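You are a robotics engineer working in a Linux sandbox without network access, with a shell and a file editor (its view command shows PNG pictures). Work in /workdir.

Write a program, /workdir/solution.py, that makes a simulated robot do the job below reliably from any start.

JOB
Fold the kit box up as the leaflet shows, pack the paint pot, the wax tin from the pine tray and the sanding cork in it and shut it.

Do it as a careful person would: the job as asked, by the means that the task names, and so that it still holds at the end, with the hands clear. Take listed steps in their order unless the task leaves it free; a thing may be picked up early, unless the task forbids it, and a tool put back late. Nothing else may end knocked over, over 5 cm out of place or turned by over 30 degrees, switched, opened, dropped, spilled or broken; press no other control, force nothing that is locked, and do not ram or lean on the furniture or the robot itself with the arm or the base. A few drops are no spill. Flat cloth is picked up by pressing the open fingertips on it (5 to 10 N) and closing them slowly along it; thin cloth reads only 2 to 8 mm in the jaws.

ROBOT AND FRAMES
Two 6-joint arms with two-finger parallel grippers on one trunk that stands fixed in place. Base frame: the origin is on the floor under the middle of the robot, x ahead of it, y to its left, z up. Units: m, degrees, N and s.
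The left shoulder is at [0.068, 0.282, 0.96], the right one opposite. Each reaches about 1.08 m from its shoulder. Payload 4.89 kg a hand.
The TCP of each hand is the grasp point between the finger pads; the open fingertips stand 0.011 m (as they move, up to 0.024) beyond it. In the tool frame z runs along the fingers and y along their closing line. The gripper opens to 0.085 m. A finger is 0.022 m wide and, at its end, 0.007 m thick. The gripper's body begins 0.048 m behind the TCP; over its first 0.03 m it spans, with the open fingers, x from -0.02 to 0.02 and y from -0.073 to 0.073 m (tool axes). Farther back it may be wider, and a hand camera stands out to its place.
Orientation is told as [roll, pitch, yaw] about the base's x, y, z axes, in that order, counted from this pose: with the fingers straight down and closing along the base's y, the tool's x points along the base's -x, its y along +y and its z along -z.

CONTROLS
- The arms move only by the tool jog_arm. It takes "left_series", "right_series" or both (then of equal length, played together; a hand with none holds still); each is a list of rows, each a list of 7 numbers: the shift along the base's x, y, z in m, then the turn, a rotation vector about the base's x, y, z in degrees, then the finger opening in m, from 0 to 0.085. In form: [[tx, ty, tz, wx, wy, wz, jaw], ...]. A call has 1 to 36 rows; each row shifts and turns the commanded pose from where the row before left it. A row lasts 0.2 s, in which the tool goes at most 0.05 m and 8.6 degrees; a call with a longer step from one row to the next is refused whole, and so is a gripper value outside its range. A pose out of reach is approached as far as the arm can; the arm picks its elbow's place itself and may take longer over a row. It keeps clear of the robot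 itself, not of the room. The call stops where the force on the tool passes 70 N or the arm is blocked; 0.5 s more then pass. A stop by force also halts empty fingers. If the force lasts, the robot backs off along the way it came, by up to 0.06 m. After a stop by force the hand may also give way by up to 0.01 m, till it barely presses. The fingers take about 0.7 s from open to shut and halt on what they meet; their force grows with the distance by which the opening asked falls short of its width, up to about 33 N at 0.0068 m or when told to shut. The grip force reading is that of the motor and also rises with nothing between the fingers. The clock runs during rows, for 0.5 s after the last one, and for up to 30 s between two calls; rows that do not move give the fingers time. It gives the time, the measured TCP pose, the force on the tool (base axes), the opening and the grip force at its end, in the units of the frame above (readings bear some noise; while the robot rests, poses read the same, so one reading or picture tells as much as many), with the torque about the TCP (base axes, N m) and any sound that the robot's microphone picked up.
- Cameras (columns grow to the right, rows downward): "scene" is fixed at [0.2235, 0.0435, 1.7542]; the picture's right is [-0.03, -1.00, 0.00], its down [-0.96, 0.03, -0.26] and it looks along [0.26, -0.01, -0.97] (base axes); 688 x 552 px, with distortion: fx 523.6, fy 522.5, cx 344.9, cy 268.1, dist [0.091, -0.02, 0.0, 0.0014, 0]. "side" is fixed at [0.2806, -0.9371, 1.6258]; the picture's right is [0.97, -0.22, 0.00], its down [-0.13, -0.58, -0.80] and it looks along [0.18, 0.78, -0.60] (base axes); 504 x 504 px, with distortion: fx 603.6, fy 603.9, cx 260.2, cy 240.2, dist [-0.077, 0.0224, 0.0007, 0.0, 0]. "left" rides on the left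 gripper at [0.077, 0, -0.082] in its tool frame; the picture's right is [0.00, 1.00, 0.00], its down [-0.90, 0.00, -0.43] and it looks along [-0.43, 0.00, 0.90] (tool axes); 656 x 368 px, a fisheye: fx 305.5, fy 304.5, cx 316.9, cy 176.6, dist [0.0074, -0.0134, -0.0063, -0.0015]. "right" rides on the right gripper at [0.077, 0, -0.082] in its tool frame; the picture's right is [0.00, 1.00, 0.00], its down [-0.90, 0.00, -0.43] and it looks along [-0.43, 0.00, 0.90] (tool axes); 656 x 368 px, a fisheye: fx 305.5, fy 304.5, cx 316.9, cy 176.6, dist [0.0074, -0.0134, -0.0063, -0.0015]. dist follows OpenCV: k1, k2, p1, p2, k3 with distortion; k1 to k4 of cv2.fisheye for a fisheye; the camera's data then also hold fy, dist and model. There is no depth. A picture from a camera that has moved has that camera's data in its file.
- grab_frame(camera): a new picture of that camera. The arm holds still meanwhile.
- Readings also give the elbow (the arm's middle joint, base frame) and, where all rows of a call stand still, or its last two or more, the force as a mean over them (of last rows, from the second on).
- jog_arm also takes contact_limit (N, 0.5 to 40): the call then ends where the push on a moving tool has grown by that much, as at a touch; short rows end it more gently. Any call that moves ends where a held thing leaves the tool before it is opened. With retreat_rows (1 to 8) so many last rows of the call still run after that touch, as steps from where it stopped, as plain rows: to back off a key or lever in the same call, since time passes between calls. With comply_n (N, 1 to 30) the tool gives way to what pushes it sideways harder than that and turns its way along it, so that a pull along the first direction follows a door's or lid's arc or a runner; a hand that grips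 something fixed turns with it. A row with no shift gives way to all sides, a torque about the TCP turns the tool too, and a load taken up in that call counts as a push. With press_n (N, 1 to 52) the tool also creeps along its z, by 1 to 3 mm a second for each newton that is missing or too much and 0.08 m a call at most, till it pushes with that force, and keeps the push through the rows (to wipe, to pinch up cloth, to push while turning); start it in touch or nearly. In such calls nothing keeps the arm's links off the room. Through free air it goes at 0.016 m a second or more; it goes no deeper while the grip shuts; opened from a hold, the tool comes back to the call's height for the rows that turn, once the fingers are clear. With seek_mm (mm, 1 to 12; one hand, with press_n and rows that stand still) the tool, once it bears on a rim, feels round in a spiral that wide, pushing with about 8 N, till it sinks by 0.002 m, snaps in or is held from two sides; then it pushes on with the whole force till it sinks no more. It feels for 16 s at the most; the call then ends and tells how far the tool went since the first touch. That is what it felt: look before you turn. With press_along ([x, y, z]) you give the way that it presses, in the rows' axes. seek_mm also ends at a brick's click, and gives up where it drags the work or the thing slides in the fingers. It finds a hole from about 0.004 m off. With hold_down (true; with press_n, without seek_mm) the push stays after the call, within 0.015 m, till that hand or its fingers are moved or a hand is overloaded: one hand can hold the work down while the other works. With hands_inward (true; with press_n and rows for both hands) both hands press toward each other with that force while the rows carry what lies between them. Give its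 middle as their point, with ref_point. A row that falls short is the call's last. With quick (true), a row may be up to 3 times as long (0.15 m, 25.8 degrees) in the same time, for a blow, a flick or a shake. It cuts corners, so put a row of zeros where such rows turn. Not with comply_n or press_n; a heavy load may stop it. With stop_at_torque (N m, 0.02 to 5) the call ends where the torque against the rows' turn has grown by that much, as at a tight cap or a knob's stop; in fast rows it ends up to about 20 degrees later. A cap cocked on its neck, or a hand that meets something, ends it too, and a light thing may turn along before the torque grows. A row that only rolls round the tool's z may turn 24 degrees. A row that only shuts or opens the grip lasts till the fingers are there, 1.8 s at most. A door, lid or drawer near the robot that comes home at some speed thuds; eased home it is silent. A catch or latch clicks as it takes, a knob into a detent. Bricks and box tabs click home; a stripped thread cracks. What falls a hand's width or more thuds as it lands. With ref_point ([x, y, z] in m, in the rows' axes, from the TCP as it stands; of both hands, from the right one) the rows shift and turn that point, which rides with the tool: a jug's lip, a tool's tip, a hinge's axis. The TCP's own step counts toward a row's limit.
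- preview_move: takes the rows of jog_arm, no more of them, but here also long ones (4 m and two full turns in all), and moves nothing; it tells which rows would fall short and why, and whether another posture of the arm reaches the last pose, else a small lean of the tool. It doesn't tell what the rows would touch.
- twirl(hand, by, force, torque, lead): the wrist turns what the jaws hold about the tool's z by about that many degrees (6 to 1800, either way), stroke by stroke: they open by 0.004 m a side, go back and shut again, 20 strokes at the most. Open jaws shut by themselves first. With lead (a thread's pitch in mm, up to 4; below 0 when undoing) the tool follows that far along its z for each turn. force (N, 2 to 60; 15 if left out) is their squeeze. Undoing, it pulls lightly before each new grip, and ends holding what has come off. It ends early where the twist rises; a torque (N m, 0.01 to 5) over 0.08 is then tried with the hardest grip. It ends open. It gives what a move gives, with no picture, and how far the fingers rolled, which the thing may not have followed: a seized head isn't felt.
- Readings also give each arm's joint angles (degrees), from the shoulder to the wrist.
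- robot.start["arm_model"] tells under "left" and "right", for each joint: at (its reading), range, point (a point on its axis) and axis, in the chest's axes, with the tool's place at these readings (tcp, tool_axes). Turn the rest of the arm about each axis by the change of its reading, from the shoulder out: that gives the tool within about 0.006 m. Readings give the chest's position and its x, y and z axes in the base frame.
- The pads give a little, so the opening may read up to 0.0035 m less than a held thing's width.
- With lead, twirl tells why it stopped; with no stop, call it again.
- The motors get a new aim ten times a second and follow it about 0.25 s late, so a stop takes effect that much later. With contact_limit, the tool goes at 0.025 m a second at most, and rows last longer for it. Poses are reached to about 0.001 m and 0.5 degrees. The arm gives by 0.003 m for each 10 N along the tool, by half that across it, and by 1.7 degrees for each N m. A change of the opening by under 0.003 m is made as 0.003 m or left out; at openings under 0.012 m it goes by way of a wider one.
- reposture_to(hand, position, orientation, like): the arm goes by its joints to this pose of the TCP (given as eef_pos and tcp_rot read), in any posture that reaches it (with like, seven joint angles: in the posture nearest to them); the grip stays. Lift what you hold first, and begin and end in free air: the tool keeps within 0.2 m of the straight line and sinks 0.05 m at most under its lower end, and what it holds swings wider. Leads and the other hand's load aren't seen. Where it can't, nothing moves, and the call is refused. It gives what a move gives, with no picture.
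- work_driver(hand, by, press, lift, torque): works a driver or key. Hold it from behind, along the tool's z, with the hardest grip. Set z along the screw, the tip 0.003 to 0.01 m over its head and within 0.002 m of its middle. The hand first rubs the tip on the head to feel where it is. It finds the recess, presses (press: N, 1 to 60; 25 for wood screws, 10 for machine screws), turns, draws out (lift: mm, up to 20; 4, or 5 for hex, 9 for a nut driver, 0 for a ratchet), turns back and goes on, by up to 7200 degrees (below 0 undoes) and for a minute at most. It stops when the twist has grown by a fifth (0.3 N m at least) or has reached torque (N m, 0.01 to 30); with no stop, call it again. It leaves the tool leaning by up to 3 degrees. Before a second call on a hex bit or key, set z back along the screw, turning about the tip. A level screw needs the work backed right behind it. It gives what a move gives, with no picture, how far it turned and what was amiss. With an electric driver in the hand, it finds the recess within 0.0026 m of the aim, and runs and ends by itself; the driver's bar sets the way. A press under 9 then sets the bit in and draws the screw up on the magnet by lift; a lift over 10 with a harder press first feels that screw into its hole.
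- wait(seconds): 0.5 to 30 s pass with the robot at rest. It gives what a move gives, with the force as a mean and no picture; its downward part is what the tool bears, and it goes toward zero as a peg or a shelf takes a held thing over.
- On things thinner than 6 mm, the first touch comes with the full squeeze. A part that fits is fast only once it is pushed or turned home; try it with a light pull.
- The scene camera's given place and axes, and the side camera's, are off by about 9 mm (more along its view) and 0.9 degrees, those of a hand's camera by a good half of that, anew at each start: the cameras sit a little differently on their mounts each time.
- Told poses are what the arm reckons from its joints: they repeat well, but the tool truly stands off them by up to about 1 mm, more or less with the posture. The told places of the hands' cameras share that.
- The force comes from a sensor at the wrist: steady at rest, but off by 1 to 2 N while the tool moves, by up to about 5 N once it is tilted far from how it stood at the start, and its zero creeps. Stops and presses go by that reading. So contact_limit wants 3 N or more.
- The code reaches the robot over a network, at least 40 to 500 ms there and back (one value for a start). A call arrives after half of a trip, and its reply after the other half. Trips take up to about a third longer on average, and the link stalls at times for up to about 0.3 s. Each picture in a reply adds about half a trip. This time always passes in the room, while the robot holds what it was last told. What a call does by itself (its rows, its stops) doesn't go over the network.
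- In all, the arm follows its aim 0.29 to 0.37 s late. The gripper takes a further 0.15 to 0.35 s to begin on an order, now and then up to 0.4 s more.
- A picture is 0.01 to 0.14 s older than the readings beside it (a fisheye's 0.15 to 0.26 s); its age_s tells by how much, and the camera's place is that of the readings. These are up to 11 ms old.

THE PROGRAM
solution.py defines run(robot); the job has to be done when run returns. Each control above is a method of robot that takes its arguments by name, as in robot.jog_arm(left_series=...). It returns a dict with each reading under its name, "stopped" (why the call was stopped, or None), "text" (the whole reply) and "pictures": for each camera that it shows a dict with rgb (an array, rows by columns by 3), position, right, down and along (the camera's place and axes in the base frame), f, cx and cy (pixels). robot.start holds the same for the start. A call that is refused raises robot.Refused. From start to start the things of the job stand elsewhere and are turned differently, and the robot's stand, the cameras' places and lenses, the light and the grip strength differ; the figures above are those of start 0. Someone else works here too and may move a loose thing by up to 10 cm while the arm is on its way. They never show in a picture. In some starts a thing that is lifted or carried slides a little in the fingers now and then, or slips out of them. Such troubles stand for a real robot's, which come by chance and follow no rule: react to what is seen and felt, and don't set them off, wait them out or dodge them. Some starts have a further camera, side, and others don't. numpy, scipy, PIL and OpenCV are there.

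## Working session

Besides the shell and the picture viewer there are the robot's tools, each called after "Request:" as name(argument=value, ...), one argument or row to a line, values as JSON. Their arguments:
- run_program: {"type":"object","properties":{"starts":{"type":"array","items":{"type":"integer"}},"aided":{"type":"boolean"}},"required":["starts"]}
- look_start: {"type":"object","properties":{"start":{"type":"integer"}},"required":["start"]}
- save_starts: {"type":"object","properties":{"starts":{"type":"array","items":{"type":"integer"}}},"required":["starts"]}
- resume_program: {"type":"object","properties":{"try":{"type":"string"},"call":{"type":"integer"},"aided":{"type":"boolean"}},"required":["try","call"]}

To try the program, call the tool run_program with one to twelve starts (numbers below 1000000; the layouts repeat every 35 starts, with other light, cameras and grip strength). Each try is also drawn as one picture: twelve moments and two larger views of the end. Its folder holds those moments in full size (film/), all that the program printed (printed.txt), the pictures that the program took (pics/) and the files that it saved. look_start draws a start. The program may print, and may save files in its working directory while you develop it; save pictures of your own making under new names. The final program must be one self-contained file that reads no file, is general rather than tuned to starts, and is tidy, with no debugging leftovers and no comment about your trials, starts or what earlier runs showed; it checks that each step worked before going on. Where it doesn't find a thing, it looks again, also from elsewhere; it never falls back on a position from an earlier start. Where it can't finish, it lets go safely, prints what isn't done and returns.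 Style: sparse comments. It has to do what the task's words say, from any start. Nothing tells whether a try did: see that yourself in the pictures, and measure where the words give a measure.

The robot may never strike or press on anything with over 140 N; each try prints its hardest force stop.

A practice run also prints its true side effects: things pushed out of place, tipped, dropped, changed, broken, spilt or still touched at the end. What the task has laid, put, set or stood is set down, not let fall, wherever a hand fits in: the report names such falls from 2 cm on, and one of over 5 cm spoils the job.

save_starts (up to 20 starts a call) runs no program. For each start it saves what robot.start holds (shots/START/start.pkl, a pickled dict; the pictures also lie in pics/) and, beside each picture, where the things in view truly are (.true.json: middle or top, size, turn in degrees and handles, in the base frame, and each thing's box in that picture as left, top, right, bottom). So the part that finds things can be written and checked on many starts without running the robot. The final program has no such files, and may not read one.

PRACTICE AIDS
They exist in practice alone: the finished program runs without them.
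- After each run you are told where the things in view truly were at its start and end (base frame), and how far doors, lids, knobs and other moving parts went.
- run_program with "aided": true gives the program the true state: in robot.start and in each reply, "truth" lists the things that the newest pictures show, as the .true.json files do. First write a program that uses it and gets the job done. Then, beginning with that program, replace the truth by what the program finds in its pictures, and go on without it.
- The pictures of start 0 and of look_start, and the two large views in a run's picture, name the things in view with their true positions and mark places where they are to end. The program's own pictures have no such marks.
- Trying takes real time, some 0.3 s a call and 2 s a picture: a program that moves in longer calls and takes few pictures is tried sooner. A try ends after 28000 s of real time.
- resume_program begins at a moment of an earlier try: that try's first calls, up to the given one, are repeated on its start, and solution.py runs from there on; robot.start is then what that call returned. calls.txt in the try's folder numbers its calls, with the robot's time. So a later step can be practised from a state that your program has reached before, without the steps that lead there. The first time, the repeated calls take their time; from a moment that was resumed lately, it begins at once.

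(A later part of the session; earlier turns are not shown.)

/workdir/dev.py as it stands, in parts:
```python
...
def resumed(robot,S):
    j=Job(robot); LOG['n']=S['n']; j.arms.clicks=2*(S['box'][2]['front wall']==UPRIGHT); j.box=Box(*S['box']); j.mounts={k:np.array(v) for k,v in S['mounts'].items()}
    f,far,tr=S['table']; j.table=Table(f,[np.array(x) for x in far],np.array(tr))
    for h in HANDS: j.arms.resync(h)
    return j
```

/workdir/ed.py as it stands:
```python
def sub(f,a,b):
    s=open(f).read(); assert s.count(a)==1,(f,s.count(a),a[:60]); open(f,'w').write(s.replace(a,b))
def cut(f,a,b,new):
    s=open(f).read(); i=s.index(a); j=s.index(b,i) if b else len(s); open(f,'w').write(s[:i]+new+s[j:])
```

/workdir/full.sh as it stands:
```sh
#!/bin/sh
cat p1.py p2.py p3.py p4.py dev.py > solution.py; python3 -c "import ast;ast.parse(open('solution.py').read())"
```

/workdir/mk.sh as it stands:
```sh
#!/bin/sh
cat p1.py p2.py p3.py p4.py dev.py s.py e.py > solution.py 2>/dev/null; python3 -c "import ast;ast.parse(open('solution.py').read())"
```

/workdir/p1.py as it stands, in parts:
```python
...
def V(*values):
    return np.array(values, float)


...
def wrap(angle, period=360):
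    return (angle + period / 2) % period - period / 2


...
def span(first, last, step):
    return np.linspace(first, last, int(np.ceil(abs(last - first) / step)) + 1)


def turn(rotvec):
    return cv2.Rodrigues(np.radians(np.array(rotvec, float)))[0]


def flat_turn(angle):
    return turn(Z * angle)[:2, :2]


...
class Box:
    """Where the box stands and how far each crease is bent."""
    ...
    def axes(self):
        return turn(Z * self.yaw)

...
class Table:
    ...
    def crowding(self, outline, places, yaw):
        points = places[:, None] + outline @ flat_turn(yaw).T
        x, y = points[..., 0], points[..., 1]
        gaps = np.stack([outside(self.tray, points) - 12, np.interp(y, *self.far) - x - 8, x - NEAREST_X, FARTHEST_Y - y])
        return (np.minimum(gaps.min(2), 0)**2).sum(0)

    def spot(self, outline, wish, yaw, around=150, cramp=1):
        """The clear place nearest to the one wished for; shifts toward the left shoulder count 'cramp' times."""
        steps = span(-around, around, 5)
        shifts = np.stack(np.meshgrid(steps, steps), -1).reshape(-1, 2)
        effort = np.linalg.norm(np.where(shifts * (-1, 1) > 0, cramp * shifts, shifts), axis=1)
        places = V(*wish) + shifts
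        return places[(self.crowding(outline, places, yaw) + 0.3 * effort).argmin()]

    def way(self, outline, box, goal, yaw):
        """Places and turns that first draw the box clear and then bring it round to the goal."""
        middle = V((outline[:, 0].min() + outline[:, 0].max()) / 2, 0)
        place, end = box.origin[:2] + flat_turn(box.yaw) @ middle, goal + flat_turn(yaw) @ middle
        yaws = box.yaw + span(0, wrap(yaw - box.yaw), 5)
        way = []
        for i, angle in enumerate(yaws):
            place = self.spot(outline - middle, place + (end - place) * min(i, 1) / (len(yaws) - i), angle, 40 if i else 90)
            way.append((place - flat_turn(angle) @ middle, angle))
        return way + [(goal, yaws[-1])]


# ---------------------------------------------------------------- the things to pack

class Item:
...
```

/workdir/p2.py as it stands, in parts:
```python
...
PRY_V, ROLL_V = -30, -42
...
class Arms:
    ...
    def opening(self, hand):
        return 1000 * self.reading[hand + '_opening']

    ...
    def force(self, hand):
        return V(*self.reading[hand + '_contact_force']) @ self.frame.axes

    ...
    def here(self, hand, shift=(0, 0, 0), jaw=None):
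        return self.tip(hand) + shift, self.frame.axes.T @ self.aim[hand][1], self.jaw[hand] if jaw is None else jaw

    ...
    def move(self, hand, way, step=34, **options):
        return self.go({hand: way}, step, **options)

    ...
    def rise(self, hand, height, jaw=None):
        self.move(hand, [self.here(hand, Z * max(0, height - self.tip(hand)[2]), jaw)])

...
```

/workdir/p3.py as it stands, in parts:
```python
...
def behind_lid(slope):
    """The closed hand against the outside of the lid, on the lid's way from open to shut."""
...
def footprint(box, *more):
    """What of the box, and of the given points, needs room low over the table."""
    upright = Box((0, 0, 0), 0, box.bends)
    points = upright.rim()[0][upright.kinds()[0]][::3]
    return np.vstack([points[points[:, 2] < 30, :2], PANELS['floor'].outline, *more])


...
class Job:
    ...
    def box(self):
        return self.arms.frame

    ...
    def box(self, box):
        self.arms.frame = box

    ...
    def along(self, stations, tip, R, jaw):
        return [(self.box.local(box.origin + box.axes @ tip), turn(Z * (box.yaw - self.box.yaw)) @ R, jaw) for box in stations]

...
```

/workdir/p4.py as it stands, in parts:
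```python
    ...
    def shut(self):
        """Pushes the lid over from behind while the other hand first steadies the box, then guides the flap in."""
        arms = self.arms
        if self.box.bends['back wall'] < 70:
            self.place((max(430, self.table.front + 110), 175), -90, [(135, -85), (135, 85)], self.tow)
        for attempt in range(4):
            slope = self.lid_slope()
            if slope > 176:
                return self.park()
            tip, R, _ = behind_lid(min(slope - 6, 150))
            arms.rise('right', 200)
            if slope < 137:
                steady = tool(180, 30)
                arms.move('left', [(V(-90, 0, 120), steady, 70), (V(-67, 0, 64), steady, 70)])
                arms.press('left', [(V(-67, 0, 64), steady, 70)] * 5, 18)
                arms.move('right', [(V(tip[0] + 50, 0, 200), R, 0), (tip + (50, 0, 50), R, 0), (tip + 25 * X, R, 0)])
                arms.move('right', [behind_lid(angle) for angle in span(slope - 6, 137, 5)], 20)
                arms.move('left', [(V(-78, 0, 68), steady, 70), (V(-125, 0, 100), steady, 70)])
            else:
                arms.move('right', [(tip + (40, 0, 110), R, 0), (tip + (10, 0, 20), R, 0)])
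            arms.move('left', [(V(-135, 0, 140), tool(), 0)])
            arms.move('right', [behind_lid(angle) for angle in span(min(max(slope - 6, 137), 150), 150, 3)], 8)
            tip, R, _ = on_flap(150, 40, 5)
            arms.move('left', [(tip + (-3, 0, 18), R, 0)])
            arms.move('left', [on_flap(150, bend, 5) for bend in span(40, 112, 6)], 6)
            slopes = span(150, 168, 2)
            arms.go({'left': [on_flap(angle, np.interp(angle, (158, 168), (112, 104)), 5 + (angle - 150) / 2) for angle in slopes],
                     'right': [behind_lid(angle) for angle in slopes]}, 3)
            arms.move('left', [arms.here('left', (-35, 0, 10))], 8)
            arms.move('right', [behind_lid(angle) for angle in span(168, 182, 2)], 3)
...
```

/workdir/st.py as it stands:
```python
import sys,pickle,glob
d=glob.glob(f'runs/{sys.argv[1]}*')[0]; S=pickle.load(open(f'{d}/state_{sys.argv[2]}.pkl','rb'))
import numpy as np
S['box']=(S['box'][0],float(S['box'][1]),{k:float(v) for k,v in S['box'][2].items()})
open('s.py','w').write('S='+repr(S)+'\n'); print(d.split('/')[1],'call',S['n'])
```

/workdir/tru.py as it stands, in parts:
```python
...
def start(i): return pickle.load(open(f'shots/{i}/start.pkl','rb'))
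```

```bash
cd /workdir && cat > x.py <<'EOF'
from ed import *
cut('p1.py',"    def spot(self, outline, wish, yaw, around=150, cramp=1):","# ---------------------------------------------------------------- the things",'''    def spot(self, outline, wish, yaw, around=150, cramp=1):
        """The clear place nearest to the one wished for; shifts aside or toward the robot count 'cramp' times."""
        steps = span(-around, around, 5)
        shifts = np.stack(np.meshgrid(steps, steps), -1).reshape(-1, 2)
        effort = np.linalg.norm(np.where(shifts * (1, 0) > 0, shifts, cramp * shifts), axis=1)
        places = V(*wish) + shifts
        return places[(self.crowding(outline, places, yaw) + 0.3 * effort).argmin()]

    def way(self, outline, box, goal, yaw):
        """Places and turns that first draw the box clear and then bring it round to the goal."""
        middle = V((outline[:, 0].min() + outline[:, 0].max()) / 2, 0)
        place, end = box.origin[:2] + flat_turn(box.yaw) @ middle, goal + flat_turn(yaw) @ middle
        swing = wrap(yaw - box.yaw)
        yaws = box.yaw + np.linspace(0, swing, int(max(abs(swing) / 5, np.linalg.norm(end - place) / 40)) + 2)
        way = []
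        for i, angle in enumerate(yaws):
            place = self.spot(outline - middle, place + (end - place) * min(i, 1) / (len(yaws) - i), angle, 40 if i else 90)
            way.append((place - flat_turn(angle) @ middle, angle))
        return way + [(goal, yaws[-1])]


''')
sub('p4.py',"            tip, R, _ = behind_lid(min(slope - 6, 150))","            first = np.clip(slope - 6, 25, 150)\n            tip, R, _ = behind_lid(first)")
sub('p4.py',"span(slope - 6, 137, 5)","span(first, 137, 5)")
sub('p4.py',"span(min(max(slope - 6, 137), 150), 150, 3)","span(max(first, 137), 150, 3)")
EOF
python3 x.py; ./full.sh; python3 t6.py | tr -d '.[' | tr -s ' ' | sed 's/ytray//' | awk '{printf "%s: ",$1; for(i=4;i<=NF;i+=3) printf "%s,%s ",$i,$(i+1); print ""}' | tr -d ']' | paste - - 
```

```text
0: 482,190 467,160 467,160 380,175 425,175 	1: 465,155 465,155 465,155 380,175 430,175 
2: 375,135 375,135 375,135 350,175 430,175 	3: 420,160 420,160 420,160 380,175 430,175 
4: 480,205 480,205 475,160 380,175 430,175 	5: 474,170 474,170 479,160 389,175 430,175 
6: 465,160 465,160 465,160 380,175 430,175 	7: 415,160 415,160 415,160 380,175 430,175 
8: 380,140 415,130 415,130 360,165 430,175 	9: 485,200 485,200 465,160 380,175 470,190 
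10: 400,210 400,210 445,125 380,175 430,175 	11: 445,175 445,175 445,175 380,175 430,175 
12: 465,160 465,160 465,160 380,175 430,175 	13: 465,160 465,160 465,160 380,175 430,175 
14: 521,240 526,210 501,165 380,185 430,175 	15: 484,185 469,160 469,160 380,175 430,175 
16: 415,160 415,160 415,160 380,175 430,175 	17: 465,160 465,160 465,160 380,175 430,175 
18: 445,150 445,150 445,150 380,175 430,175 	19: 450,160 450,160 450,160 380,175 430,175 
20: 471,160 471,160 471,160 380,175 430,175 	21: 461,155 461,155 461,155 380,175 430,175 
22: 466,160 466,160 466,160 380,175 430,175 	23: 425,215 425,215 430,155 380,175 450,185 
24: 440,160 440,160 440,160 380,175 430,175 	25: 435,240 435,190 435,190 405,175 435,175 
26: 465,160 465,160 465,160 380,175 430,175 	27: 465,160 465,160 465,160 380,175 430,175 
28: 470,160 470,160 470,160 380,175 430,175 	29: 465,155 465,155 465,155 380,175 430,175 
30: 527,165 527,165 507,160 380,175 430,175 	31: 435,195 435,195 435,195 380,175 430,175 
32: 514,160 514,160 514,160 380,175 430,175 	33: 465,170 465,170 465,160 380,175 430,175 
34: 529,160 529,160 529,160 394,175 430,175 	
```

Request:
run_program(
  starts=[23,25],
  aided=true,
)

```text
start 23: the program ran to its end; ended at 676 s after 354 calls; force stops 1, the hardest at 70 N; side effects: none; picture: runs/040_start23/film.png
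truly, at the start (base frame, m): kit box middle [0.446, 0.189, 0.741], turned 52.0 degrees; paint pot middle [0.318, -0.01, 0.756], turned -102.0 degrees; kit box inside top [0.445, 0.189, 0.742], turned 52.0 degrees; wax tin middle [0.393, -0.025, 0.754], turned -102.0 degrees; sanding cork middle [0.469, -0.04, 0.754], turned -102.0 degrees; kit box right side middle [0.513, 0.276, 0.741], turned to -0.0 degrees (shut 90.0, open 0.0); pine tray middle [0.395, -0.025, 0.746], turned -102.0 degrees; kit box left front ear middle [0.456, 0.043, 0.741], turned to -0.0 degrees (shut 90.0, open 0.0); kit box right back ear middle [0.437, 0.334, 0.741], turned to 0.0 degrees (shut 90.0, open 0.0); kit box right front ear middle [0.59, 0.217, 0.741], turned to -0.0 degrees (shut 90.0, open 0.0); kit box inner wall middle [0.568, 0.095, 0.741], turned to 0.0 degrees (shut 90.0, open 0.0); kit box wall top middle [0.545, 0.112, 0.741], turned to -0.0 degrees (shut 90.0, open 0.0); box leaflet middle [0.842, 0.036, 0.873], turned -84.0 degrees; kit box front wall middle [0.523, 0.13, 0.741], turned to -0.0 degrees (shut 90.0, open 0.0); kit box right lid wing middle [0.355, 0.385, 0.741], turned to 0.0 degrees (shut 90.0, open 0.0); kit box left side middle [0.379, 0.101, 0.741], turned to -0.0 degrees (shut 90.0, open 0.0)
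truly, at the end (base frame, m): kit box middle [0.418, 0.151, 0.741], turned -91.0 degrees; paint pot middle [0.304, 0.025, 0.756], turned -103.0 degrees; kit box inside top [0.419, 0.151, 0.742], turned -91.0 degrees; wax tin middle [0.378, 0.008, 0.754], turned -103.0 degrees; sanding cork middle [0.454, -0.009, 0.754], turned -103.0 degrees; kit box left side middle [0.419, 0.235, 0.768], turned to 87.5 degrees (shut 90.0, open 0.0); kit box left back ear middle [0.487, 0.206, 0.768], turned to 86.9 degrees (shut 90.0, open 0.0); kit box left front ear middle [0.351, 0.207, 0.769], turned to 88.8 degrees (shut 90.0, open 0.0); kit box inner wall middle [0.333, 0.152, 0.805], turned to 70.5 degrees (shut 90.0, open 0.0); kit box wall top middle [0.315, 0.152, 0.785], turned to 14.9 degrees (shut 90.0, open 0.0); kit box left lid wing middle [0.611, 0.249, 0.742], turned to 1.4 degrees (shut 90.0, open 0.0); kit box front wall middle [0.332, 0.152, 0.762], turned to 52.0 degrees (shut 90.0, open 0.0); kit box back wall middle [0.514, 0.149, 0.741], turned to -0.0 degrees (shut 90.0, open 0.0); kit box right back ear middle [0.486, 0.093, 0.769], turned to 87.5 degrees (shut 90.0, open 0.0); kit box right front ear middle [0.35, 0.096, 0.769], turned to 88.8 degrees (shut 90.0, open 0.0); kit box right side middle [0.417, 0.066, 0.768], turned to 87.3 degrees (shut 90.0, open 0.0)
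truly, parts that move: kit box right side turns from 90 (shut) to 0 (open) degrees: -0 at the start, -0 to 147 on the way, 87.3 at the end; kit box left front ear turns from 90 (shut) to 0 (open) degrees: -0 at the start, -23.2 to 155.6 on the way, 88.8 at the end; kit box right back ear turns from 90 (shut) to 0 (open) degrees: 0 at the start, -21.9 to 155.3 on the way, 87.5 at the end; kit box right front ear turns from 90 (shut) to 0 (open) degrees: -0 at the start, -21.9 to 156.3 on the way, 88.8 at the end; kit box inner wall turns from 90 (shut) to 0 (open) degrees: 0 at the start, 0 to 122.8 on the way, 70.5 at the end; kit box wall top turns from 90 (shut) to 0 (open) degrees: -0 at the start, -0.2 to 56.8 on the way, 14.9 at the end; kit box front wall turns from 90 (shut) to 0 (open) degrees: -0 at the start, -0 to 90.7 on the way, 52 at the end; kit box right lid wing turns from 90 (shut) to 0 (open) degrees: 0 at the start, 0 to 0.1 on the way, 0.1 at the end
Trouble with laying it out: stopped in row 9 (left hand): the force on the tool passed its limit at 70 N (the readings are from after the stop); the commanded pose is now the measured one
Trouble with locking the front wall: the front wall is not in the fingers
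Trouble with locking the front wall: the hand fell short by 29 mm
Trouble with locking the front wall: the hand fell short by 28 mm
Trouble with locking the front wall: the front wall is not in the fingers
Not done: locking the front wall, folding the flap and wings, raising the back wall, packing, shutting the lid.

start 25: the program ran to its end; ended at 827 s after 454 calls; force stops 1, the hardest at 70 N; side effects: none; picture: runs/040_start25/film.png
truly, at the start (base frame, m): kit box middle [0.474, 0.264, 0.741], turned 30.0 degrees; paint pot middle [0.294, 0.056, 0.756], turned -163.0 degrees; kit box inside top [0.473, 0.265, 0.742], turned 30.0 degrees; wax tin middle [0.315, -0.017, 0.754], turned -163.0 degrees; sanding cork middle [0.338, -0.092, 0.754], turned -163.0 degrees; kit box right lid wing middle [0.464, 0.481, 0.741], turned to 0.0 degrees (shut 90.0, open 0.0); kit box right back ear middle [0.521, 0.402, 0.741], turned to 0.0 degrees (shut 90.0, open 0.0); box leaflet middle [0.853, 0.063, 0.873], turned -89.0 degrees; kit box lid middle [0.379, 0.427, 0.741], turned to 0.0 degrees (shut 90.0, open 0.0); kit box right side middle [0.569, 0.319, 0.741], turned to -0.0 degrees (shut 90.0, open 0.0); kit box inner wall middle [0.551, 0.131, 0.741], turned to 0.0 degrees (shut 90.0, open 0.0); kit box back wall middle [0.426, 0.347, 0.741], turned to -0.0 degrees (shut 90.0, open 0.0); kit box lid flap middle [0.334, 0.503, 0.741], turned to 0.0 degrees (shut 90.0, open 0.0); kit box wall top middle [0.537, 0.156, 0.741], turned to -0.0 degrees (shut 90.0, open 0.0); kit box front wall middle [0.523, 0.181, 0.741], turned to -0.0 degrees (shut 90.0, open 0.0); kit box left front ear middle [0.428, 0.125, 0.741], turned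 to -0.0 degrees (shut 90.0, open 0.0)
truly, at the end (base frame, m): kit box middle [0.408, 0.196, 0.741], turned -90.0 degrees; paint pot middle [0.294, 0.056, 0.756], turned -163.0 degrees; kit box inside top [0.409, 0.196, 0.742], turned -90.0 degrees; wax tin middle [0.315, -0.017, 0.754], turned -163.0 degrees; sanding cork middle [0.338, -0.092, 0.754], turned -163.0 degrees; kit box left side middle [0.408, 0.28, 0.768], turned to 89.1 degrees (shut 90.0, open 0.0); kit box left back ear middle [0.477, 0.252, 0.768], turned to 87.9 degrees (shut 90.0, open 0.0); kit box left front ear middle [0.341, 0.251, 0.768], turned to 89.6 degrees (shut 90.0, open 0.0); kit box wall top middle [0.341, 0.197, 0.794], turned to 85.1 degrees (shut 90.0, open 0.0); kit box inner wall middle [0.343, 0.197, 0.768], turned to 94.1 degrees (shut 90.0, open 0.0); kit box left lid wing middle [0.601, 0.277, 0.761], turned to 85.5 degrees (shut 90.0, open 0.0); kit box front wall middle [0.338, 0.197, 0.768], turned to 89.5 degrees (shut 90.0, open 0.0); kit box back wall middle [0.504, 0.196, 0.741], turned to -0.0 degrees (shut 90.0, open 0.0); kit box right back ear middle [0.476, 0.141, 0.768], turned to 87.6 degrees (shut 90.0, open 0.0); kit box right front ear middle [0.34, 0.142, 0.768], turned to 89.6 degrees (shut 90.0, open 0.0); kit box right side middle [0.408, 0.113, 0.768], turned to 89.1 degrees (shut 90.0, open 0.0)
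truly, parts that move: kit box right lid wing turns from 90 (shut) to 0 (open) degrees: 0 at the start, 0 to 147.1 on the way, 86.5 at the end; kit box right back ear turns from 90 (shut) to 0 (open) degrees: 0 at the start, -21.4 to 154.2 on the way, 87.6 at the end; kit box lid turns from 90 (shut) to 0 (open) degrees: 0 at the start, -0.1 to 0.1 on the way, 0 at the end; kit box right side turns from 90 (shut) to 0 (open) degrees: -0 at the start, -0 to 146.8 on the way, 89.1 at the end; kit box inner wall turns from 90 (shut) to 0 (open) degrees: 0 at the start, 0 to 128.3 on the way, 94.1 at the end; kit box back wall turns from 90 (shut) to 0 (open) degrees: -0 at the start, -0.2 to 0.1 on the way, -0 at the end; kit box lid flap turns from 90 (shut) to 0 (open) degrees: 0 at the start, 0 to 93.9 on the way, 48.8 at the end; kit box wall top turns from 90 (shut) to 0 (open) degrees: -0 at the start, -0 to 88 on the way, 85.1 at the end
Trouble with turning the ears in: stopped in row 7 (left hand): the force on the tool passed its limit at 70 N (the readings are from after the stop); the commanded pose is now the measured one
Trouble with raising the back wall: the hand fell short by 12 mm
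Trouble with raising the back wall: the hand fell short by 12 mm
Trouble with raising the back wall: the hand fell short by 10 mm
Trouble with raising the back wall: the hand fell short by 12 mm
Not done: raising the back wall, packing, shutting the lid.
```

```bash
cd /workdir; cat runs/040_start23/log.txt | cut -c1-230; echo; cat runs/040_start25/log.txt | cut -c1-230
```

```text
[6 8s] overl 439,189,141 err -7.4,-0.2,-0.5
[6 8s] -- locate
[12 18s] overl 439,188,141 err -7.4,-0.8,-0.6
[27 38s] calib 447,190,143 err 0.6,0.7,0.6
[27 38s] left [-0.6  3.5  8.4 -0.1  0.4 -0.3] z 740.0
[29 42s] == survey
[35 48s] overl 447,189,143 err 0.9,0.3,0.5
[51 76s] overl 451,197,143 err 1.1,0.6,-0.3
[62 102s] overl 398,212,11 err 0.9,1.6,0.1
[67 113s] jog_arm stopped in row 9 (left hand): the force on the tool passed its limit at 70 N (the readings are from after the  []
[67 113s] TROUBLE in drag stopped in row 9 (left hand): the force on the tool passed its limit at 70 N (the readings are from after the stop); the commanded pose is now the measured one tips [203.6  74.7   1.7] [ -71.  -629.2  320
[71 122s] -- let_go
[77 128s] overl 399,218,3 err 1.1,0.9,0.5
[77 128s] -- locate
[77 128s] -- recover
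[82 138s] overr 407,216,4 err 9.4,-1.2,0.8
[97 157s] calib 398,216,4 err 0.3,-0.9,0.5
[97 157s] right [ 0.8 -0.   3.6  0.6  0.  -0.2] z 740.0
[97 157s] == lay_out
[108 174s] lookl 399,218,4 err 0.6,1.2,0.6
[120 191s] lookl 400,218,3 err 0.6,1.2,0.5 sL=35(35)
[127 212s] lookl 400,220,3 err 0.5,3.1,0.1 sL=88(87) eLb=0(-10) eLf=0(-10)
[141 230s] lookr 400,216,4 err 0.7,-0.5,0.6 eLb=0(-10) eLf=0(-10)
[153 248s] lookr 400,217,4 err 0.9,-0.2,-0.3 eLb=0(-10) eLf=0(-10) sR=35(35)
[160 269s] lookr 400,217,4 err 0.7,-0.1,-0.3 eLb=0(-10) eLf=0(-10) sR=86(86) eRb=0(-9) eRf=0(-9)
[160 269s] == raise_sides
[170 281s] lookr 400,217,4 err 1.0,-0.1,-0.3 eLb=0(-10) eLf=0(-10) eRb=-11(-9) eRf=-9(-9)
[187 338s] lookr 400,217,4 err 0.2,-0.1,-0.3 eLb=0(-10) eLf=0(-10) eRb=88(88) eRf=88(89)
[197 351s] lookl 401,219,4 err 1.0,1.0,-0.3 eLb=-4(-10) eLf=-10(-10)
[214 409s] lookl 401,219,4 err 1.5,1.4,-0.3 eLb=88(88) eLf=88(89)
[214 409s] == turn_ears_in
[221 421s] overl 400,218,4 err 1.3,0.6,-0.2
[231 438s] overl 410,164,3 err 1.1,0.3,0.4 sR=86(81)
[264 506s] TROUBLE in seat_tabs the front wall is not in the fingers tips [33.1  9.4  2.3] [-66.7 -40.9  25.5]
[268 517s] -- let_go
[274 524s] overl 420,108,-2 err 5.2,4.1,-0.5 front=45(50) top=0(27) inner=32(69) sR=81(87)
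[274 524s] -- locate
[274 524s] -- recover
[280 532s] overl 419,108,-2 err 3.6,4.1,-0.6 front=45(50) top=0(27) inner=32(69) sR=81(87)
[290 548s] overl 412,145,-3 err 3.1,4.1,-0.6 front=45(50) top=0(27) inner=32(68) sR=81(87)
[302 572s] TROUBLE in roll_front the hand fell short by 29 mm tips [34.9 10.   3.6] [-204.4  -43.1   61.3]
[305 582s] -- let_go
[311 589s] overl 410,144,-1 err 2.3,-1.2,0.8 front=55(50) top=0(27) inner=-4(68) sL=80(87) eLf=93(88) sR=86(87) eRb=101(88) eRf=46(88)
[311 589s] -- locate
[311 589s] -- recover
[323 612s] TROUBLE in roll_front the hand fell short by 28 mm tips [35.9 10.6  3.6] [-201.1  -42.    65.7]
[326 621s] -- let_go
[336 632s] overl 409,144,-1 err 3.3,-4.6,1.2 front=55(50) top=0(27) inner=4(68) sL=78(87) eLf=98(88) eRb=98(88) eRf=54(88)
[336 632s] -- locate
[336 632s] -- recover
[350 664s] TROUBLE in seat_tabs the front wall is not in the fingers tips [33.6  9.6  3.8] [-58.8 -40.5  24.4]
[354 676s] -- let_go

[6 8s] overl 473,267,120 err -1.5,2.8,0.3
[6 8s] -- locate
[12 18s] overl 473,266,120 err -1.1,2.0,0.3
[27 38s] calib 474,265,120 err -0.4,1.1,0.1
[27 38s] left [ 4.5 -0.8  7.3  0.2 -0.3  1.1] z 740.4
[29 41s] == survey
[35 47s] overl 474,265,120 err -0.5,1.1,0.0
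[47 74s] overl 426,261,4 err 0.7,1.8,-0.7
[52 83s] overr 431,252,6 err 6.5,-7.4,0.8
[67 102s] calib 426,260,5 err 1.2,0.5,-0.5
[67 102s] right [ 1.2  1.4  9.3  0.2  0.8 -0.1] z 740.4
[67 102s] == lay_out
[78 120s] lookl 425,261,4 err 0.4,0.7,-0.7
[89 137s] lookl 426,261,4 err 1.1,0.7,0.3 sL=35(34)
[96 157s] lookl 425,263,4 err -0.8,2.6,-0.2 sL=89(86) eLb=0(-9) eLf=0(-9)
[109 175s] lookr 427,259,5 err 1.7,0.3,0.6 eLb=0(-9) eLf=0(-9)
[120 192s] lookr 427,260,5 err 2.2,-0.1,-0.3 eLb=0(-9) eLf=0(-9) sR=35(35)
[127 212s] lookr 427,260,5 err 1.3,0.1,-0.3 eLb=0(-9) eLf=0(-9) sR=86(86) eRb=0(-9) eRf=0(-9)
[127 212s] == raise_sides
[133 222s] overl 426,261,4 err 0.6,1.3,-0.7 eLb=0(-9) eLf=0(-9) eRb=0(-9) eRf=0(-9)
[138 233s] jog_arm stopped in row 7 (left hand): the force on the tool passed its limit at 70 N (the readings are from after the  []
[138 233s] TROUBLE in drag stopped in row 7 (left hand): the force on the tool passed its limit at 70 N (the readings are from after the stop); the commanded pose is now the measured one tips [  0.3 -11.6   1.2] [ -27.1 -682.5  32
[142 241s] -- let_go
[148 247s] overl 426,252,4 err 1.2,1.5,0.2 eLb=0(-9) eLf=0(-9) eRb=0(-9) eRf=0(-9)
[148 247s] -- locate
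[148 247s] -- recover
[154 254s] overl 426,252,4 err 1.3,1.7,0.2 eLb=0(-9) eLf=0(-9) eRb=0(-9) eRf=0(-9)
[164 270s] overl 431,221,2 err 0.9,0.6,0.2 eLb=0(-9) eLf=0(-9) eRb=0(-9) eRf=0(-9)
[174 287s] lookr 431,220,2 err 1.2,0.1,0.4 eLb=0(-9) eLf=0(-9) eRf=-8(-9)
[191 345s] lookr 431,220,2 err 1.4,-0.0,0.4 eLb=0(-9) eLf=0(-9) eRb=88(88) eRf=87(88)
[201 359s] lookl 431,221,2 err 0.6,0.4,0.2 eLb=-8(-9) eLf=-9(-9)
[218 418s] lookl 431,221,2 err 0.9,0.4,0.2 eLb=89(88) eLf=88(89)
[218 418s] == turn_ears_in
[256 495s] jog_arm  ['heard: click, click']
[265 509s] == lock_front
[271 518s] overl 435,222,2 err 0.7,0.6,-0.5
[280 537s] overl 410,195,0 err 0.3,1.2,0.0
[291 557s] lookr 412,195,0 err 1.5,0.5,0.2
[303 574s] lookr 411,195,-0 err 1.3,-0.0,-0.1 flap=36(34)
[310 585s] lookr 411,195,-0 err 1.1,0.2,-0.1 flap=49(49)
[321 601s] lookr 410,194,0 err 1.2,-0.5,0.1
[333 618s] lookr 410,195,0 err 1.5,-0.4,0.1 wR=35(35)
[340 638s] lookr 411,194,0 err 1.6,-0.6,0.2 wR=86(86)
[351 654s] lookl 410,197,-0 err 0.8,0.7,-0.1
[363 672s] lookl 410,197,-0 err 0.7,1.6,-0.1 wL=36(35)
[370 692s] lookl 410,197,-0 err 0.7,1.8,-0.1 wL=87(86)
[370 692s] == crease_lid
[376 699s] lookr 409,194,-0 err 0.3,-0.7,-0.0
[382 711s] TROUBLE in raise_back the hand fell short by 12 mm tips [-25.6  30.6   3.8] [230.6 -86.5 109.7]
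[387 720s] -- let_go
[393 727s] overl 408,196,-0 err -0.8,1.2,-0.1
[393 727s] -- locate
[393 727s] -- recover
[398 734s] lookr 409,194,0 err -0.0,-0.6,0.1
[404 746s] TROUBLE in raise_back the hand fell short by 12 mm tips [-25.4  30.3   3.8] [230.9 -86.7 107.9]
[409 755s] -- let_go
[415 762s] overl 408,196,-0 err 0.2,0.4,-0.2
[415 762s] -- locate
[415 762s] -- recover
[420 769s] lookr 409,195,0 err 0.9,-1.1,0.0
[426 781s] TROUBLE in raise_back the hand fell short by 10 mm tips [-25.1  29.8   4. ] [231.6 -86.3 105.8]
[431 790s] -- let_go
[437 797s] overl 408,197,-0 err -0.0,0.8,-0.2
[437 797s] -- locate
[437 797s] -- recover
[442 804s] lookr 409,195,-0 err 0.9,-0.9,-0.0
[449 817s] TROUBLE in raise_back the hand fell short by 12 mm tips [-25.4  30.1   3.6] [230.2 -86.3 108.8]
[454 826s] -- let_go
```

```bash
cd /workdir && cat > e.py <<'EOF'
def run(robot):
    print(robot.start['text'][:900])
    for c in('scene','side','right','left'):
        try: robot.grab_frame(camera=c)
        except robot.Refused: pass
EOF
./mk.sh; sed -n '228,266p' runs/040_start23/calls.txt | tr '\n' ';'
```

```text
228 435.5 s jog_arm;229 436.6 s jog_arm;230 437.7 s wait;231 437.8 s grab_frame;232 439.4 s jog_arm;233 441.7 s jog_arm;234 442.6 s jog_arm;235 446.9 s jog_arm;236 448.0 s wait;237 448.1 s grab_frame;238 449.5 s jog_arm;239 454.6 s jog_arm;240 456.3 s jog_arm;241 457.6 s jog_arm;242 458.9 s jog_arm;243 459.8 s jog_arm;244 462.9 s jog_arm;245 464.7 s jog_arm;246 466.2 s jog_arm;247 467.1 s jog_arm;248 470.4 s jog_arm;249 471.9 s jog_arm;250 472.8 s jog_arm;251 475.3 s jog_arm;252 476.4 s wait;253 476.6 s grab_frame;254 484.4 s jog_arm;255 487.0 s wait;256 488.7 s jog_arm;257 489.6 s jog_arm;258 492.1 s jog_arm;259 493.2 s wait;260 493.3 s grab_frame;261 495.7 s jog_arm;262 499.6 s jog_arm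;263 504.4 s jog_arm;264 505.6 s jog_arm;265 507.5 s jog_arm;266 509.0 s jog_arm;
```

Request:
resume_program(
  try="040_start23",
  call=264,
  aided=true,
)

```text
start 23: the program ran to its end; ended at 506 s after 4 calls; force stops 1, the hardest at 70 N; side effects: kit box is still touched; kit box front is still touched; kit box inner is still touched; picture: runs/041_start23/film.png
truly, at the start (base frame, m): kit box middle [0.446, 0.189, 0.741], turned 52.0 degrees; paint pot middle [0.318, -0.01, 0.756], turned -102.0 degrees; kit box inside top [0.445, 0.189, 0.742], turned 52.0 degrees; wax tin middle [0.393, -0.025, 0.754], turned -102.0 degrees; sanding cork middle [0.469, -0.04, 0.754], turned -102.0 degrees; kit box right side middle [0.513, 0.276, 0.741], turned to -0.0 degrees (shut 90.0, open 0.0); pine tray middle [0.395, -0.025, 0.746], turned -102.0 degrees; kit box left front ear middle [0.456, 0.043, 0.741], turned to -0.0 degrees (shut 90.0, open 0.0); kit box right back ear middle [0.437, 0.334, 0.741], turned to 0.0 degrees (shut 90.0, open 0.0); kit box right front ear middle [0.59, 0.217, 0.741], turned to -0.0 degrees (shut 90.0, open 0.0); kit box inner wall middle [0.568, 0.095, 0.741], turned to 0.0 degrees (shut 90.0, open 0.0); kit box wall top middle [0.545, 0.112, 0.741], turned to -0.0 degrees (shut 90.0, open 0.0); box leaflet middle [0.842, 0.036, 0.873], turned -84.0 degrees; kit box front wall middle [0.523, 0.13, 0.741], turned to -0.0 degrees (shut 90.0, open 0.0); kit box right lid wing middle [0.355, 0.385, 0.741], turned to 0.0 degrees (shut 90.0, open 0.0); kit box left side middle [0.379, 0.101, 0.741], turned to -0.0 degrees (shut 90.0, open 0.0)
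truly, at the end (base frame, m): kit box middle [0.409, 0.164, 0.741], turned -87.0 degrees; paint pot middle [0.318, -0.01, 0.756], turned -101.0 degrees; kit box inside top [0.41, 0.164, 0.742], turned -87.0 degrees; wax tin middle [0.393, -0.025, 0.754], turned -101.0 degrees; sanding cork middle [0.469, -0.041, 0.754], turned -101.0 degrees; kit box right front ear middle [0.345, 0.105, 0.769], turned to 90.2 degrees (shut 90.0, open 0.0); kit box wall top middle [0.342, 0.16, 0.795], turned to 55.3 degrees (shut 90.0, open 0.0); kit box inner wall middle [0.344, 0.161, 0.771], turned to 123.0 degrees (shut 90.0, open 0.0); kit box front wall middle [0.339, 0.16, 0.768], turned to 90.3 degrees (shut 90.0, open 0.0); kit box left back ear middle [0.474, 0.223, 0.768], turned to 87.6 degrees (shut 90.0, open 0.0); kit box back wall middle [0.505, 0.169, 0.741], turned to 0.0 degrees (shut 90.0, open 0.0); kit box left side middle [0.405, 0.248, 0.768], turned to 87.8 degrees (shut 90.0, open 0.0); kit box right back ear middle [0.48, 0.111, 0.768], turned to 88.3 degrees (shut 90.0, open 0.0); kit box right side middle [0.413, 0.079, 0.768], turned to 87.5 degrees (shut 90.0, open 0.0); kit box left front ear middle [0.339, 0.216, 0.768], turned to 90.0 degrees (shut 90.0, open 0.0); kit box lid middle [0.597, 0.173, 0.741], turned to -0.0 degrees (shut 90.0, open 0.0)
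truly, parts that move: kit box right side turns from 90 (shut) to 0 (open) degrees: -0 at the start, -0 to 147 on the way, 87.5 at the end; kit box left front ear turns from 90 (shut) to 0 (open) degrees: -0 at the start, -23.2 to 155.6 on the way, 90 at the end; kit box right back ear turns from 90 (shut) to 0 (open) degrees: 0 at the start, -21.9 to 155.3 on the way, 88.3 at the end; kit box right front ear turns from 90 (shut) to 0 (open) degrees: -0 at the start, -21.9 to 156.3 on the way, 90.2 at the end; kit box inner wall turns from 90 (shut) to 0 (open) degrees: 0 at the start, 0 to 123.6 on the way, 123 at the end; kit box wall top turns from 90 (shut) to 0 (open) degrees: -0 at the start, -0.2 to 55.3 on the way, 55.3 at the end; kit box front wall turns from 90 (shut) to 0 (open) degrees: -0 at the start, -0 to 90.7 on the way, 90.3 at the end; kit box right lid wing turns from 90 (shut) to 0 (open) degrees: 0 at the start, 0 to 0.1 on the way, 0.1 at the end
time_s: 505.6
left_eef_pos: [0.4431, 0.181, 0.7655]
left_tcp_rot: [13.7, -6.2, -152.8]
left_contact_force: [-2.4, -0.6, 37.6]
left_still pressing with: 38
left_ft_torque: [-0.01, -0.35, -0.01]
left_opening: 0.0
left_gripper_force: 11.8
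left_joint angles: [6.2, 20.6, 0.0, 137.3, 160.5, 75.2, -145.5]
left_elbow: [0.208, 0.397, 1.3581]
right_eef_pos: [0.3465, 0.1187, 0.7894]
right_tcp_rot: [-0.2, 0.1, 93.1]
right_contact_force: [0.9, 2.3, 6.3]
right_ft_torque: [-0.04, 0.19, -0.07]
right_opening: 0.0127
right_gripper_force: 17.3
right_joint angles: [49.3, 32.5, 0.0, 104.5, 137.1, 90.2, -43.8]
right_elbow: [0.2042, -0.242, 1.318]
right joints allow a turn about the tool's z of: [220.0, -130.0]
chest position: [-0.0007, -0.0001, 0.96]
chest axes: [[1.0, 0.0, 0.0006], [0.0, 1.0, 0.0002], [-0.0006, -0.0002, 1.0]]
stops so far: 1, the hardest at 70 N
```

```bash
cd /workdir && python3 st.py 040_start25 raise_sides && sed -n '128,140p' runs/040_start25/calls.txt | tr '\n' ';' && cat > e.py <<'EOF'
def run(robot):
    j=resumed(robot,S); a=j.arms; LOG['n']=137
    print(robot.start['text'][:620])
    j.box=Box((426.3,261.3,740.4),4,j.box.bends); a.jaw['left']=85
    R=j.box.axes.T@a.aim['left'][1]
    def tell(w): print(w,a.tip('left'),a.force('left'),a.reading['left_ft_torque'],round(a.opening('left'),1),a.reading['left_tcp_rot'])
    tell('touch')
    tip=a.tip('left')-9*Z
    a.move('left',[(tip,R,85)]*2,12); tell('pressed')
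    for k in range(1,9):
        a.move('left',[(tip-Y*4*k,R,85)],12); tell(k)
    a.rise('left',110)
EOF
./mk.sh
```

```text
040_start25 call 127
128 218.0 s jog_arm;129 218.1 s grab_frame;130 219.1 s jog_arm;131 220.9 s jog_arm;132 222.0 s wait;133 222.1 s grab_frame;134 225.6 s jog_arm;135 226.5 s jog_arm;136 229.7 s jog_arm;137 231.3 s jog_arm;138 233.2 s jog_arm;139 234.8 s jog_arm;140 236.5 s jog_arm;
```

Request:
resume_program(
  try="040_start25",
  call=137,
  aided=false,
)

```text
start 25: the program ran to its end; ended at 242 s after 10 calls; force stops 0; side effects: none; picture: runs/042_start25/film.png
truly, at the start (base frame, m): kit box middle [0.474, 0.264, 0.741], turned 30.0 degrees; paint pot middle [0.294, 0.056, 0.756], turned -163.0 degrees; kit box inside top [0.473, 0.265, 0.742], turned 30.0 degrees; wax tin middle [0.315, -0.017, 0.754], turned -163.0 degrees; sanding cork middle [0.338, -0.092, 0.754], turned -163.0 degrees; kit box right lid wing middle [0.464, 0.481, 0.741], turned to 0.0 degrees (shut 90.0, open 0.0); kit box right back ear middle [0.521, 0.402, 0.741], turned to 0.0 degrees (shut 90.0, open 0.0); box leaflet middle [0.853, 0.063, 0.873], turned -89.0 degrees; kit box lid middle [0.379, 0.427, 0.741], turned to 0.0 degrees (shut 90.0, open 0.0); kit box right side middle [0.569, 0.319, 0.741], turned to -0.0 degrees (shut 90.0, open 0.0); kit box inner wall middle [0.551, 0.131, 0.741], turned to 0.0 degrees (shut 90.0, open 0.0); kit box back wall middle [0.426, 0.347, 0.741], turned to -0.0 degrees (shut 90.0, open 0.0); kit box lid flap middle [0.334, 0.503, 0.741], turned to 0.0 degrees (shut 90.0, open 0.0); kit box wall top middle [0.537, 0.156, 0.741], turned to -0.0 degrees (shut 90.0, open 0.0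); kit box front wall middle [0.523, 0.181, 0.741], turned to -0.0 degrees (shut 90.0, open 0.0); kit box left front ear middle [0.428, 0.125, 0.741], turned to -0.0 degrees (shut 90.0, open 0.0)
truly, at the end (base frame, m): kit box middle [0.427, 0.237, 0.741], turned -84.0 degrees; paint pot middle [0.294, 0.056, 0.756], turned -163.0 degrees; kit box inside top [0.429, 0.237, 0.742], turned -84.0 degrees; wax tin middle [0.315, -0.017, 0.754], turned -163.0 degrees; sanding cork middle [0.338, -0.092, 0.754], turned -163.0 degrees; kit box right side middle [0.436, 0.152, 0.768], turned to 85.9 degrees (shut 90.0, open 0.0); kit box left side middle [0.419, 0.322, 0.768], turned to 86.3 degrees (shut 90.0, open 0.0); kit box back wall middle [0.523, 0.246, 0.741], turned to -0.0 degrees (shut 90.0, open 0.0); kit box front wall middle [0.332, 0.228, 0.741], turned to 0.0 degrees (shut 90.0, open 0.0); kit box right back ear middle [0.531, 0.157, 0.767], turned to -8.6 degrees (shut 90.0, open 0.0); kit box right front ear middle [0.34, 0.138, 0.767], turned to -8.6 degrees (shut 90.0, open 0.0); kit box left back ear middle [0.513, 0.335, 0.767], turned to -9.3 degrees (shut 90.0, open 0.0); kit box left front ear middle [0.323, 0.317, 0.767], turned to -9.4 degrees (shut 90.0, open 0.0); kit box wall top middle [0.303, 0.225, 0.741], turned to -0.0 degrees (shut 90.0, open 0.0); kit box inner wall middle [0.275, 0.222, 0.741], turned to -0.0 degrees (shut 90.0, open 0.0); kit box lid middle [0.615, 0.255, 0.741], turned to 0.0 degrees (shut 90.0, open 0.0)
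truly, parts that move: kit box right lid wing turns from 90 (shut) to 0 (open) degrees: 0 at the start, 0 to 0 on the way, 0 at the end; kit box right back ear turns from 90 (shut) to 0 (open) degrees: 0 at the start, -21.4 to 0.1 on the way, -8.6 at the end; kit box lid turns from 90 (shut) to 0 (open) degrees: 0 at the start, 0 to 0 on the way, 0 at the end; kit box right side turns from 90 (shut) to 0 (open) degrees: -0 at the start, -0 to 146.8 on the way, 85.9 at the end; kit box inner wall turns from 90 (shut) to 0 (open) degrees: 0 at the start, 0 to 0 on the way, -0 at the end; kit box back wall turns from 90 (shut) to 0 (open) degrees: -0 at the start, -0 to -0 on the way, -0 at the end; kit box lid flap turns from 90 (shut) to 0 (open) degrees: 0 at the start, 0 to 0 on the way, -0 at the end; kit box wall top turns from 90 (shut) to 0 (open) degrees: -0 at the start, -0 to -0 on the way, -0 at the end
time_s: 231.3
left_eef_pos: [0.427, 0.2611, 0.7529]
left_tcp_rot: [0.0, 0.0, 4.1]
left_contact_force: [0.0, 0.0, 0.9]
left_ft_torque: [-0.03, -0.01, -0.01]
left_opening: 0.0851
left_gripper_force: 0.5
left_joint angles: [3.8, 19.0, 0.0, 140.4, 159.4, 90.0, 7.9]
left_elbow: [0.1978, 0.4041, 1.3619]
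right_eef_pos: [0.4494, -0.4213, 1.0723]
right_tcp_rot: [0.1, -0.1, 0.3]
right_contact_force: [0.5, 0.7, -0.3]
right_ft_torque: [-0.11, 0.06, -0.01]
right_opening: 0.0851
right_gripper_force: 0.1
right_joint angles: [-20.4, -16.8, 0.0, 114.5, 97.7, 89.9, -20.7]
right_elbow: [-0.0532, -0.371, 1.3669]
left joints allow a 
touch [ 0.7 -0.2  1.8] [0.  0.  0.9] [-0.03, -0.01, -0.01] 85.1 [0.0, 0.0, 4.1]
pressed [ 0.6 -0.2  1.3] [-3.3 -0.7 23. ] [-0.06, 0.06, 0.0] 85.6 [-0.1, -0.2, 4.1]
1 [ 0.4 -2.3  0.7] [-3.9  5.9 23. ] [0.21, 0.07, -0.06] 86.1 [0.6, -0.2, 4.1]
2 [ 0.7 -5.4  0.2] [-2.3  9.6 22.6] [0.43, 0.13, -0.07] 86.7 [1.2, -0.2, 4.1]
3 [ 1.  -9.6  0.2] [-2.2  8.6 21.2] [0.48, 0.13, -0.01] 86.7 [1.2, -0.2, 4.1]
4 [  0.9 -12.8   0.4] [-1.2  9.3 21.3] [0.49, 0.1, -0.01] 86.7 [1.2, -0.2, 4.2]
5 [  1.2 -17.3   0.1] [-1.4  9.5 21.2] [0.44, 0.11, 0.01] 86.7 [1.2, -0.2, 4.2]
6 [  1.  -20.9   0.3] [-0.3  8.5 20.4] [0.51, 0.08, -0.02] 86.7 [1.2, -0.2, 4.2]
7 [  1.1 -24.7   0.2] [-0.6  8.9 20.4] [0.42, 0.09, -0.01] 86.7 [1.2, -0.2, 4.2]
8 [  1.2 -29.4   0.2] [-2.2  9.4 21.1] [0.44, 0.16, -0.02] 86.7 [1.2, -0.2, 4.2]
```

```bash
cd /workdir && cat > e.py <<'EOF'
def run(robot):
    j=resumed(robot,S); a=j.arms; LOG['n']=137
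    j.box=Box((426.3,261.3,740.4),4.1,j.box.bends); a.jaw['left']=85
    R=j.box.axes.T@a.aim['left'][1]
    def tell(w): print(w,a.tip('left'),a.force('left'),round(a.opening('left'),1),a.reading['left_tcp_rot'])
    outline=footprint(j.box,(-10,-175),(10,-175),(-205,PRY_V))
    goal=j.table.spot(outline,(465,160),0,cramp=3)
    way=j.table.way(footprint(j.box),j.box,goal,0); print(way)
    st=[Box((*p,j.box.origin[2]),an,j.box.bends) for p,an in way]
    tip=V(0,0,a.tip('left')[2]-9)
    pts=j.along(st,tip,R,85)
    orig=robot.jog_arm
    for k in range(6):
        try:
            w=[(tip,R,85)]*2+pts if k%2==0 else pts[::-1]+[(tip,R,85)]
            a.move('left',w,12); tell(k)
        except Trouble as t:
            print(k,a.reading['text'][:260].replace('\n',' / ')); tell('stop')
    a.rise('left',110)
EOF
./mk.sh
```

```text
(no output)
```

Request:
resume_program(
  try="040_start25",
  call=137,
  aided=false,
)

```text
start 25: the program ran to its end; ended at 249 s after 7 calls; force stops 0; side effects: none; picture: runs/043_start25/film.png
truly, at the start (base frame, m): kit box middle [0.474, 0.264, 0.741], turned 30.0 degrees; paint pot middle [0.294, 0.056, 0.756], turned -163.0 degrees; kit box inside top [0.473, 0.265, 0.742], turned 30.0 degrees; wax tin middle [0.315, -0.017, 0.754], turned -163.0 degrees; sanding cork middle [0.338, -0.092, 0.754], turned -163.0 degrees; kit box right lid wing middle [0.464, 0.481, 0.741], turned to 0.0 degrees (shut 90.0, open 0.0); kit box right back ear middle [0.521, 0.402, 0.741], turned to 0.0 degrees (shut 90.0, open 0.0); box leaflet middle [0.853, 0.063, 0.873], turned -89.0 degrees; kit box lid middle [0.379, 0.427, 0.741], turned to 0.0 degrees (shut 90.0, open 0.0); kit box right side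 middle [0.569, 0.319, 0.741], turned to -0.0 degrees (shut 90.0, open 0.0); kit box inner wall middle [0.551, 0.131, 0.741], turned to 0.0 degrees (shut 90.0, open 0.0); kit box back wall middle [0.426, 0.347, 0.741], turned to -0.0 degrees (shut 90.0, open 0.0); kit box lid flap middle [0.334, 0.503, 0.741], turned to 0.0 degrees (shut 90.0, open 0.0); kit box wall top middle [0.537, 0.156, 0.741], turned to -0.0 degrees (shut 90.0, open 0.0); kit box front wall middle [0.523, 0.181, 0.741], turned to -0.0 degrees (shut 90.0, open 0.0); kit box left front ear middle [0.428, 0.125, 0.741], turned to -0.0 degrees (shut 90.0, open 0.0)
truly, at the end (base frame, m): kit box middle [0.432, 0.256, 0.741], turned -86.0 degrees; paint pot middle [0.294, 0.056, 0.756], turned -163.0 degrees; kit box inside top [0.433, 0.256, 0.742], turned -86.0 degrees; wax tin middle [0.315, -0.017, 0.754], turned -163.0 degrees; sanding cork middle [0.338, -0.092, 0.754], turned -163.0 degrees; kit box left side middle [0.425, 0.342, 0.768], turned to 85.3 degrees (shut 90.0, open 0.0); kit box right side middle [0.439, 0.171, 0.768], turned to 85.0 degrees (shut 90.0, open 0.0); kit box front wall middle [0.336, 0.249, 0.741], turned to 0.0 degrees (shut 90.0, open 0.0); kit box left front ear middle [0.329, 0.339, 0.767], turned to -9.3 degrees (shut 90.0, open 0.0); kit box back wall middle [0.528, 0.264, 0.741], turned to -0.0 degrees (shut 90.0, open 0.0); kit box right front ear middle [0.343, 0.159, 0.767], turned to -8.6 degrees (shut 90.0, open 0.0); kit box left back ear middle [0.52, 0.354, 0.767], turned to -9.3 degrees (shut 90.0, open 0.0); kit box right back ear middle [0.534, 0.174, 0.767], turned to -8.6 degrees (shut 90.0, open 0.0); kit box wall top middle [0.307, 0.247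, 0.741], turned to -0.0 degrees (shut 90.0, open 0.0); kit box inner wall middle [0.279, 0.244, 0.741], turned to -0.0 degrees (shut 90.0, open 0.0); kit box lid middle [0.62, 0.271, 0.741], turned to 0.0 degrees (shut 90.0, open 0.0)
truly, parts that move: kit box right lid wing turns from 90 (shut) to 0 (open) degrees: 0 at the start, 0 to 0 on the way, 0 at the end; kit box right back ear turns from 90 (shut) to 0 (open) degrees: 0 at the start, -8.6 to 0 on the way, -8.6 at the end; kit box lid turns from 90 (shut) to 0 (open) degrees: 0 at the start, 0 to 0 on the way, 0 at the end; kit box right side turns from 90 (shut) to 0 (open) degrees: -0 at the start, -0 to 86.2 on the way, 85 at the end; kit box inner wall turns from 90 (shut) to 0 (open) degrees: 0 at the start, 0 to 0 on the way, -0 at the end; kit box back wall turns from 90 (shut) to 0 (open) degrees: -0 at the start, -0 to -0 on the way, -0 at the end; kit box lid flap turns from 90 (shut) to 0 (open) degrees: 0 at the start, 0 to 0 on the way, 0 at the end; kit box wall top turns from 90 (shut) to 0 (open) degrees: -0 at the start, -0 to -0 on the way, -0 at the end
[(array([426.3, 261.3]), np.float64(4.1)), (array([428.1, 235.6]), np.float64(2.0500000000000025)), (array([430., 210.]), np.float64(5.329070518200751e-15)), (array([430., 210.]), np.float64(5.329070518200751e-15))]
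0 [  0.3 -48.1   0.4] [-1.3  9.1 21.9] 86.7 [1.2, 0.0, 0.5]
1 [ 0.6 -2.5  0.3] [-0.5 -8.6 20.9] 86.7 [-1.3, -0.1, 3.8]
2 [  0.1 -48.5   0.3] [-1.4  8.9 20.5] 86.7 [1.1, -0.2, 0.4]
3 [ 0.4 -2.5  0.4] [-2.  -8.  19.4] 86.7 [-1.3, 0.0, 3.7]
4 [  0.4 -48.6   0.3] [-0.1  9.4 21.4] 86.7 [1.2, 0.0, 0.3]
5 [ 0.8 -3.   0.3] [-1.2 -8.1 21.1] 86.7 [-1.3, -0.1, 3.8]
```

```bash
cd /workdir && cat > e.py <<'EOF'
def run(robot):
    j=resumed(robot,S); a=j.arms; LOG['n']=137
    j.box=Box((426.3,261.3,740.4),4.1,j.box.bends); a.jaw['left']=85
    R=j.box.axes.T@a.aim['left'][1]
    rng=np.random.default_rng(1); top=a.tip('left')[2]
    for depth,step,jaw in((9,12,85),(6,12,85),(9,7,85),(9,12,76)):
        res=[]
        for k in range(14):
            d=V(rng.uniform(-12,12),-rng.uniform(30,50),0); yaw=rng.uniform(-5,5)
            for p,q,y0,y1 in((0*d,d,0,yaw),(d,0*d,yaw,0)):
                R0,R1=turn(Z*y0)@R,turn(Z*y1)@R
                try:
                    a.move('left',[(p+Z*(top+3),R0,jaw)]*2+[(p+Z*top,R0,jaw)]*2+[(p+Z*(top-depth),R0,jaw)]*3+[(q+Z*(top-depth),R1,jaw)]*2,step); res.append(round(a.force('left')[2]))
                except Trouble as t: res.append('X'+str(t)[11:18])
                a.move('left',[a.here('left',Z*4)])
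        print(depth,step,jaw,*res)
    a.rise('left',110)
EOF
./mk.sh
```

```text
(no output)
```

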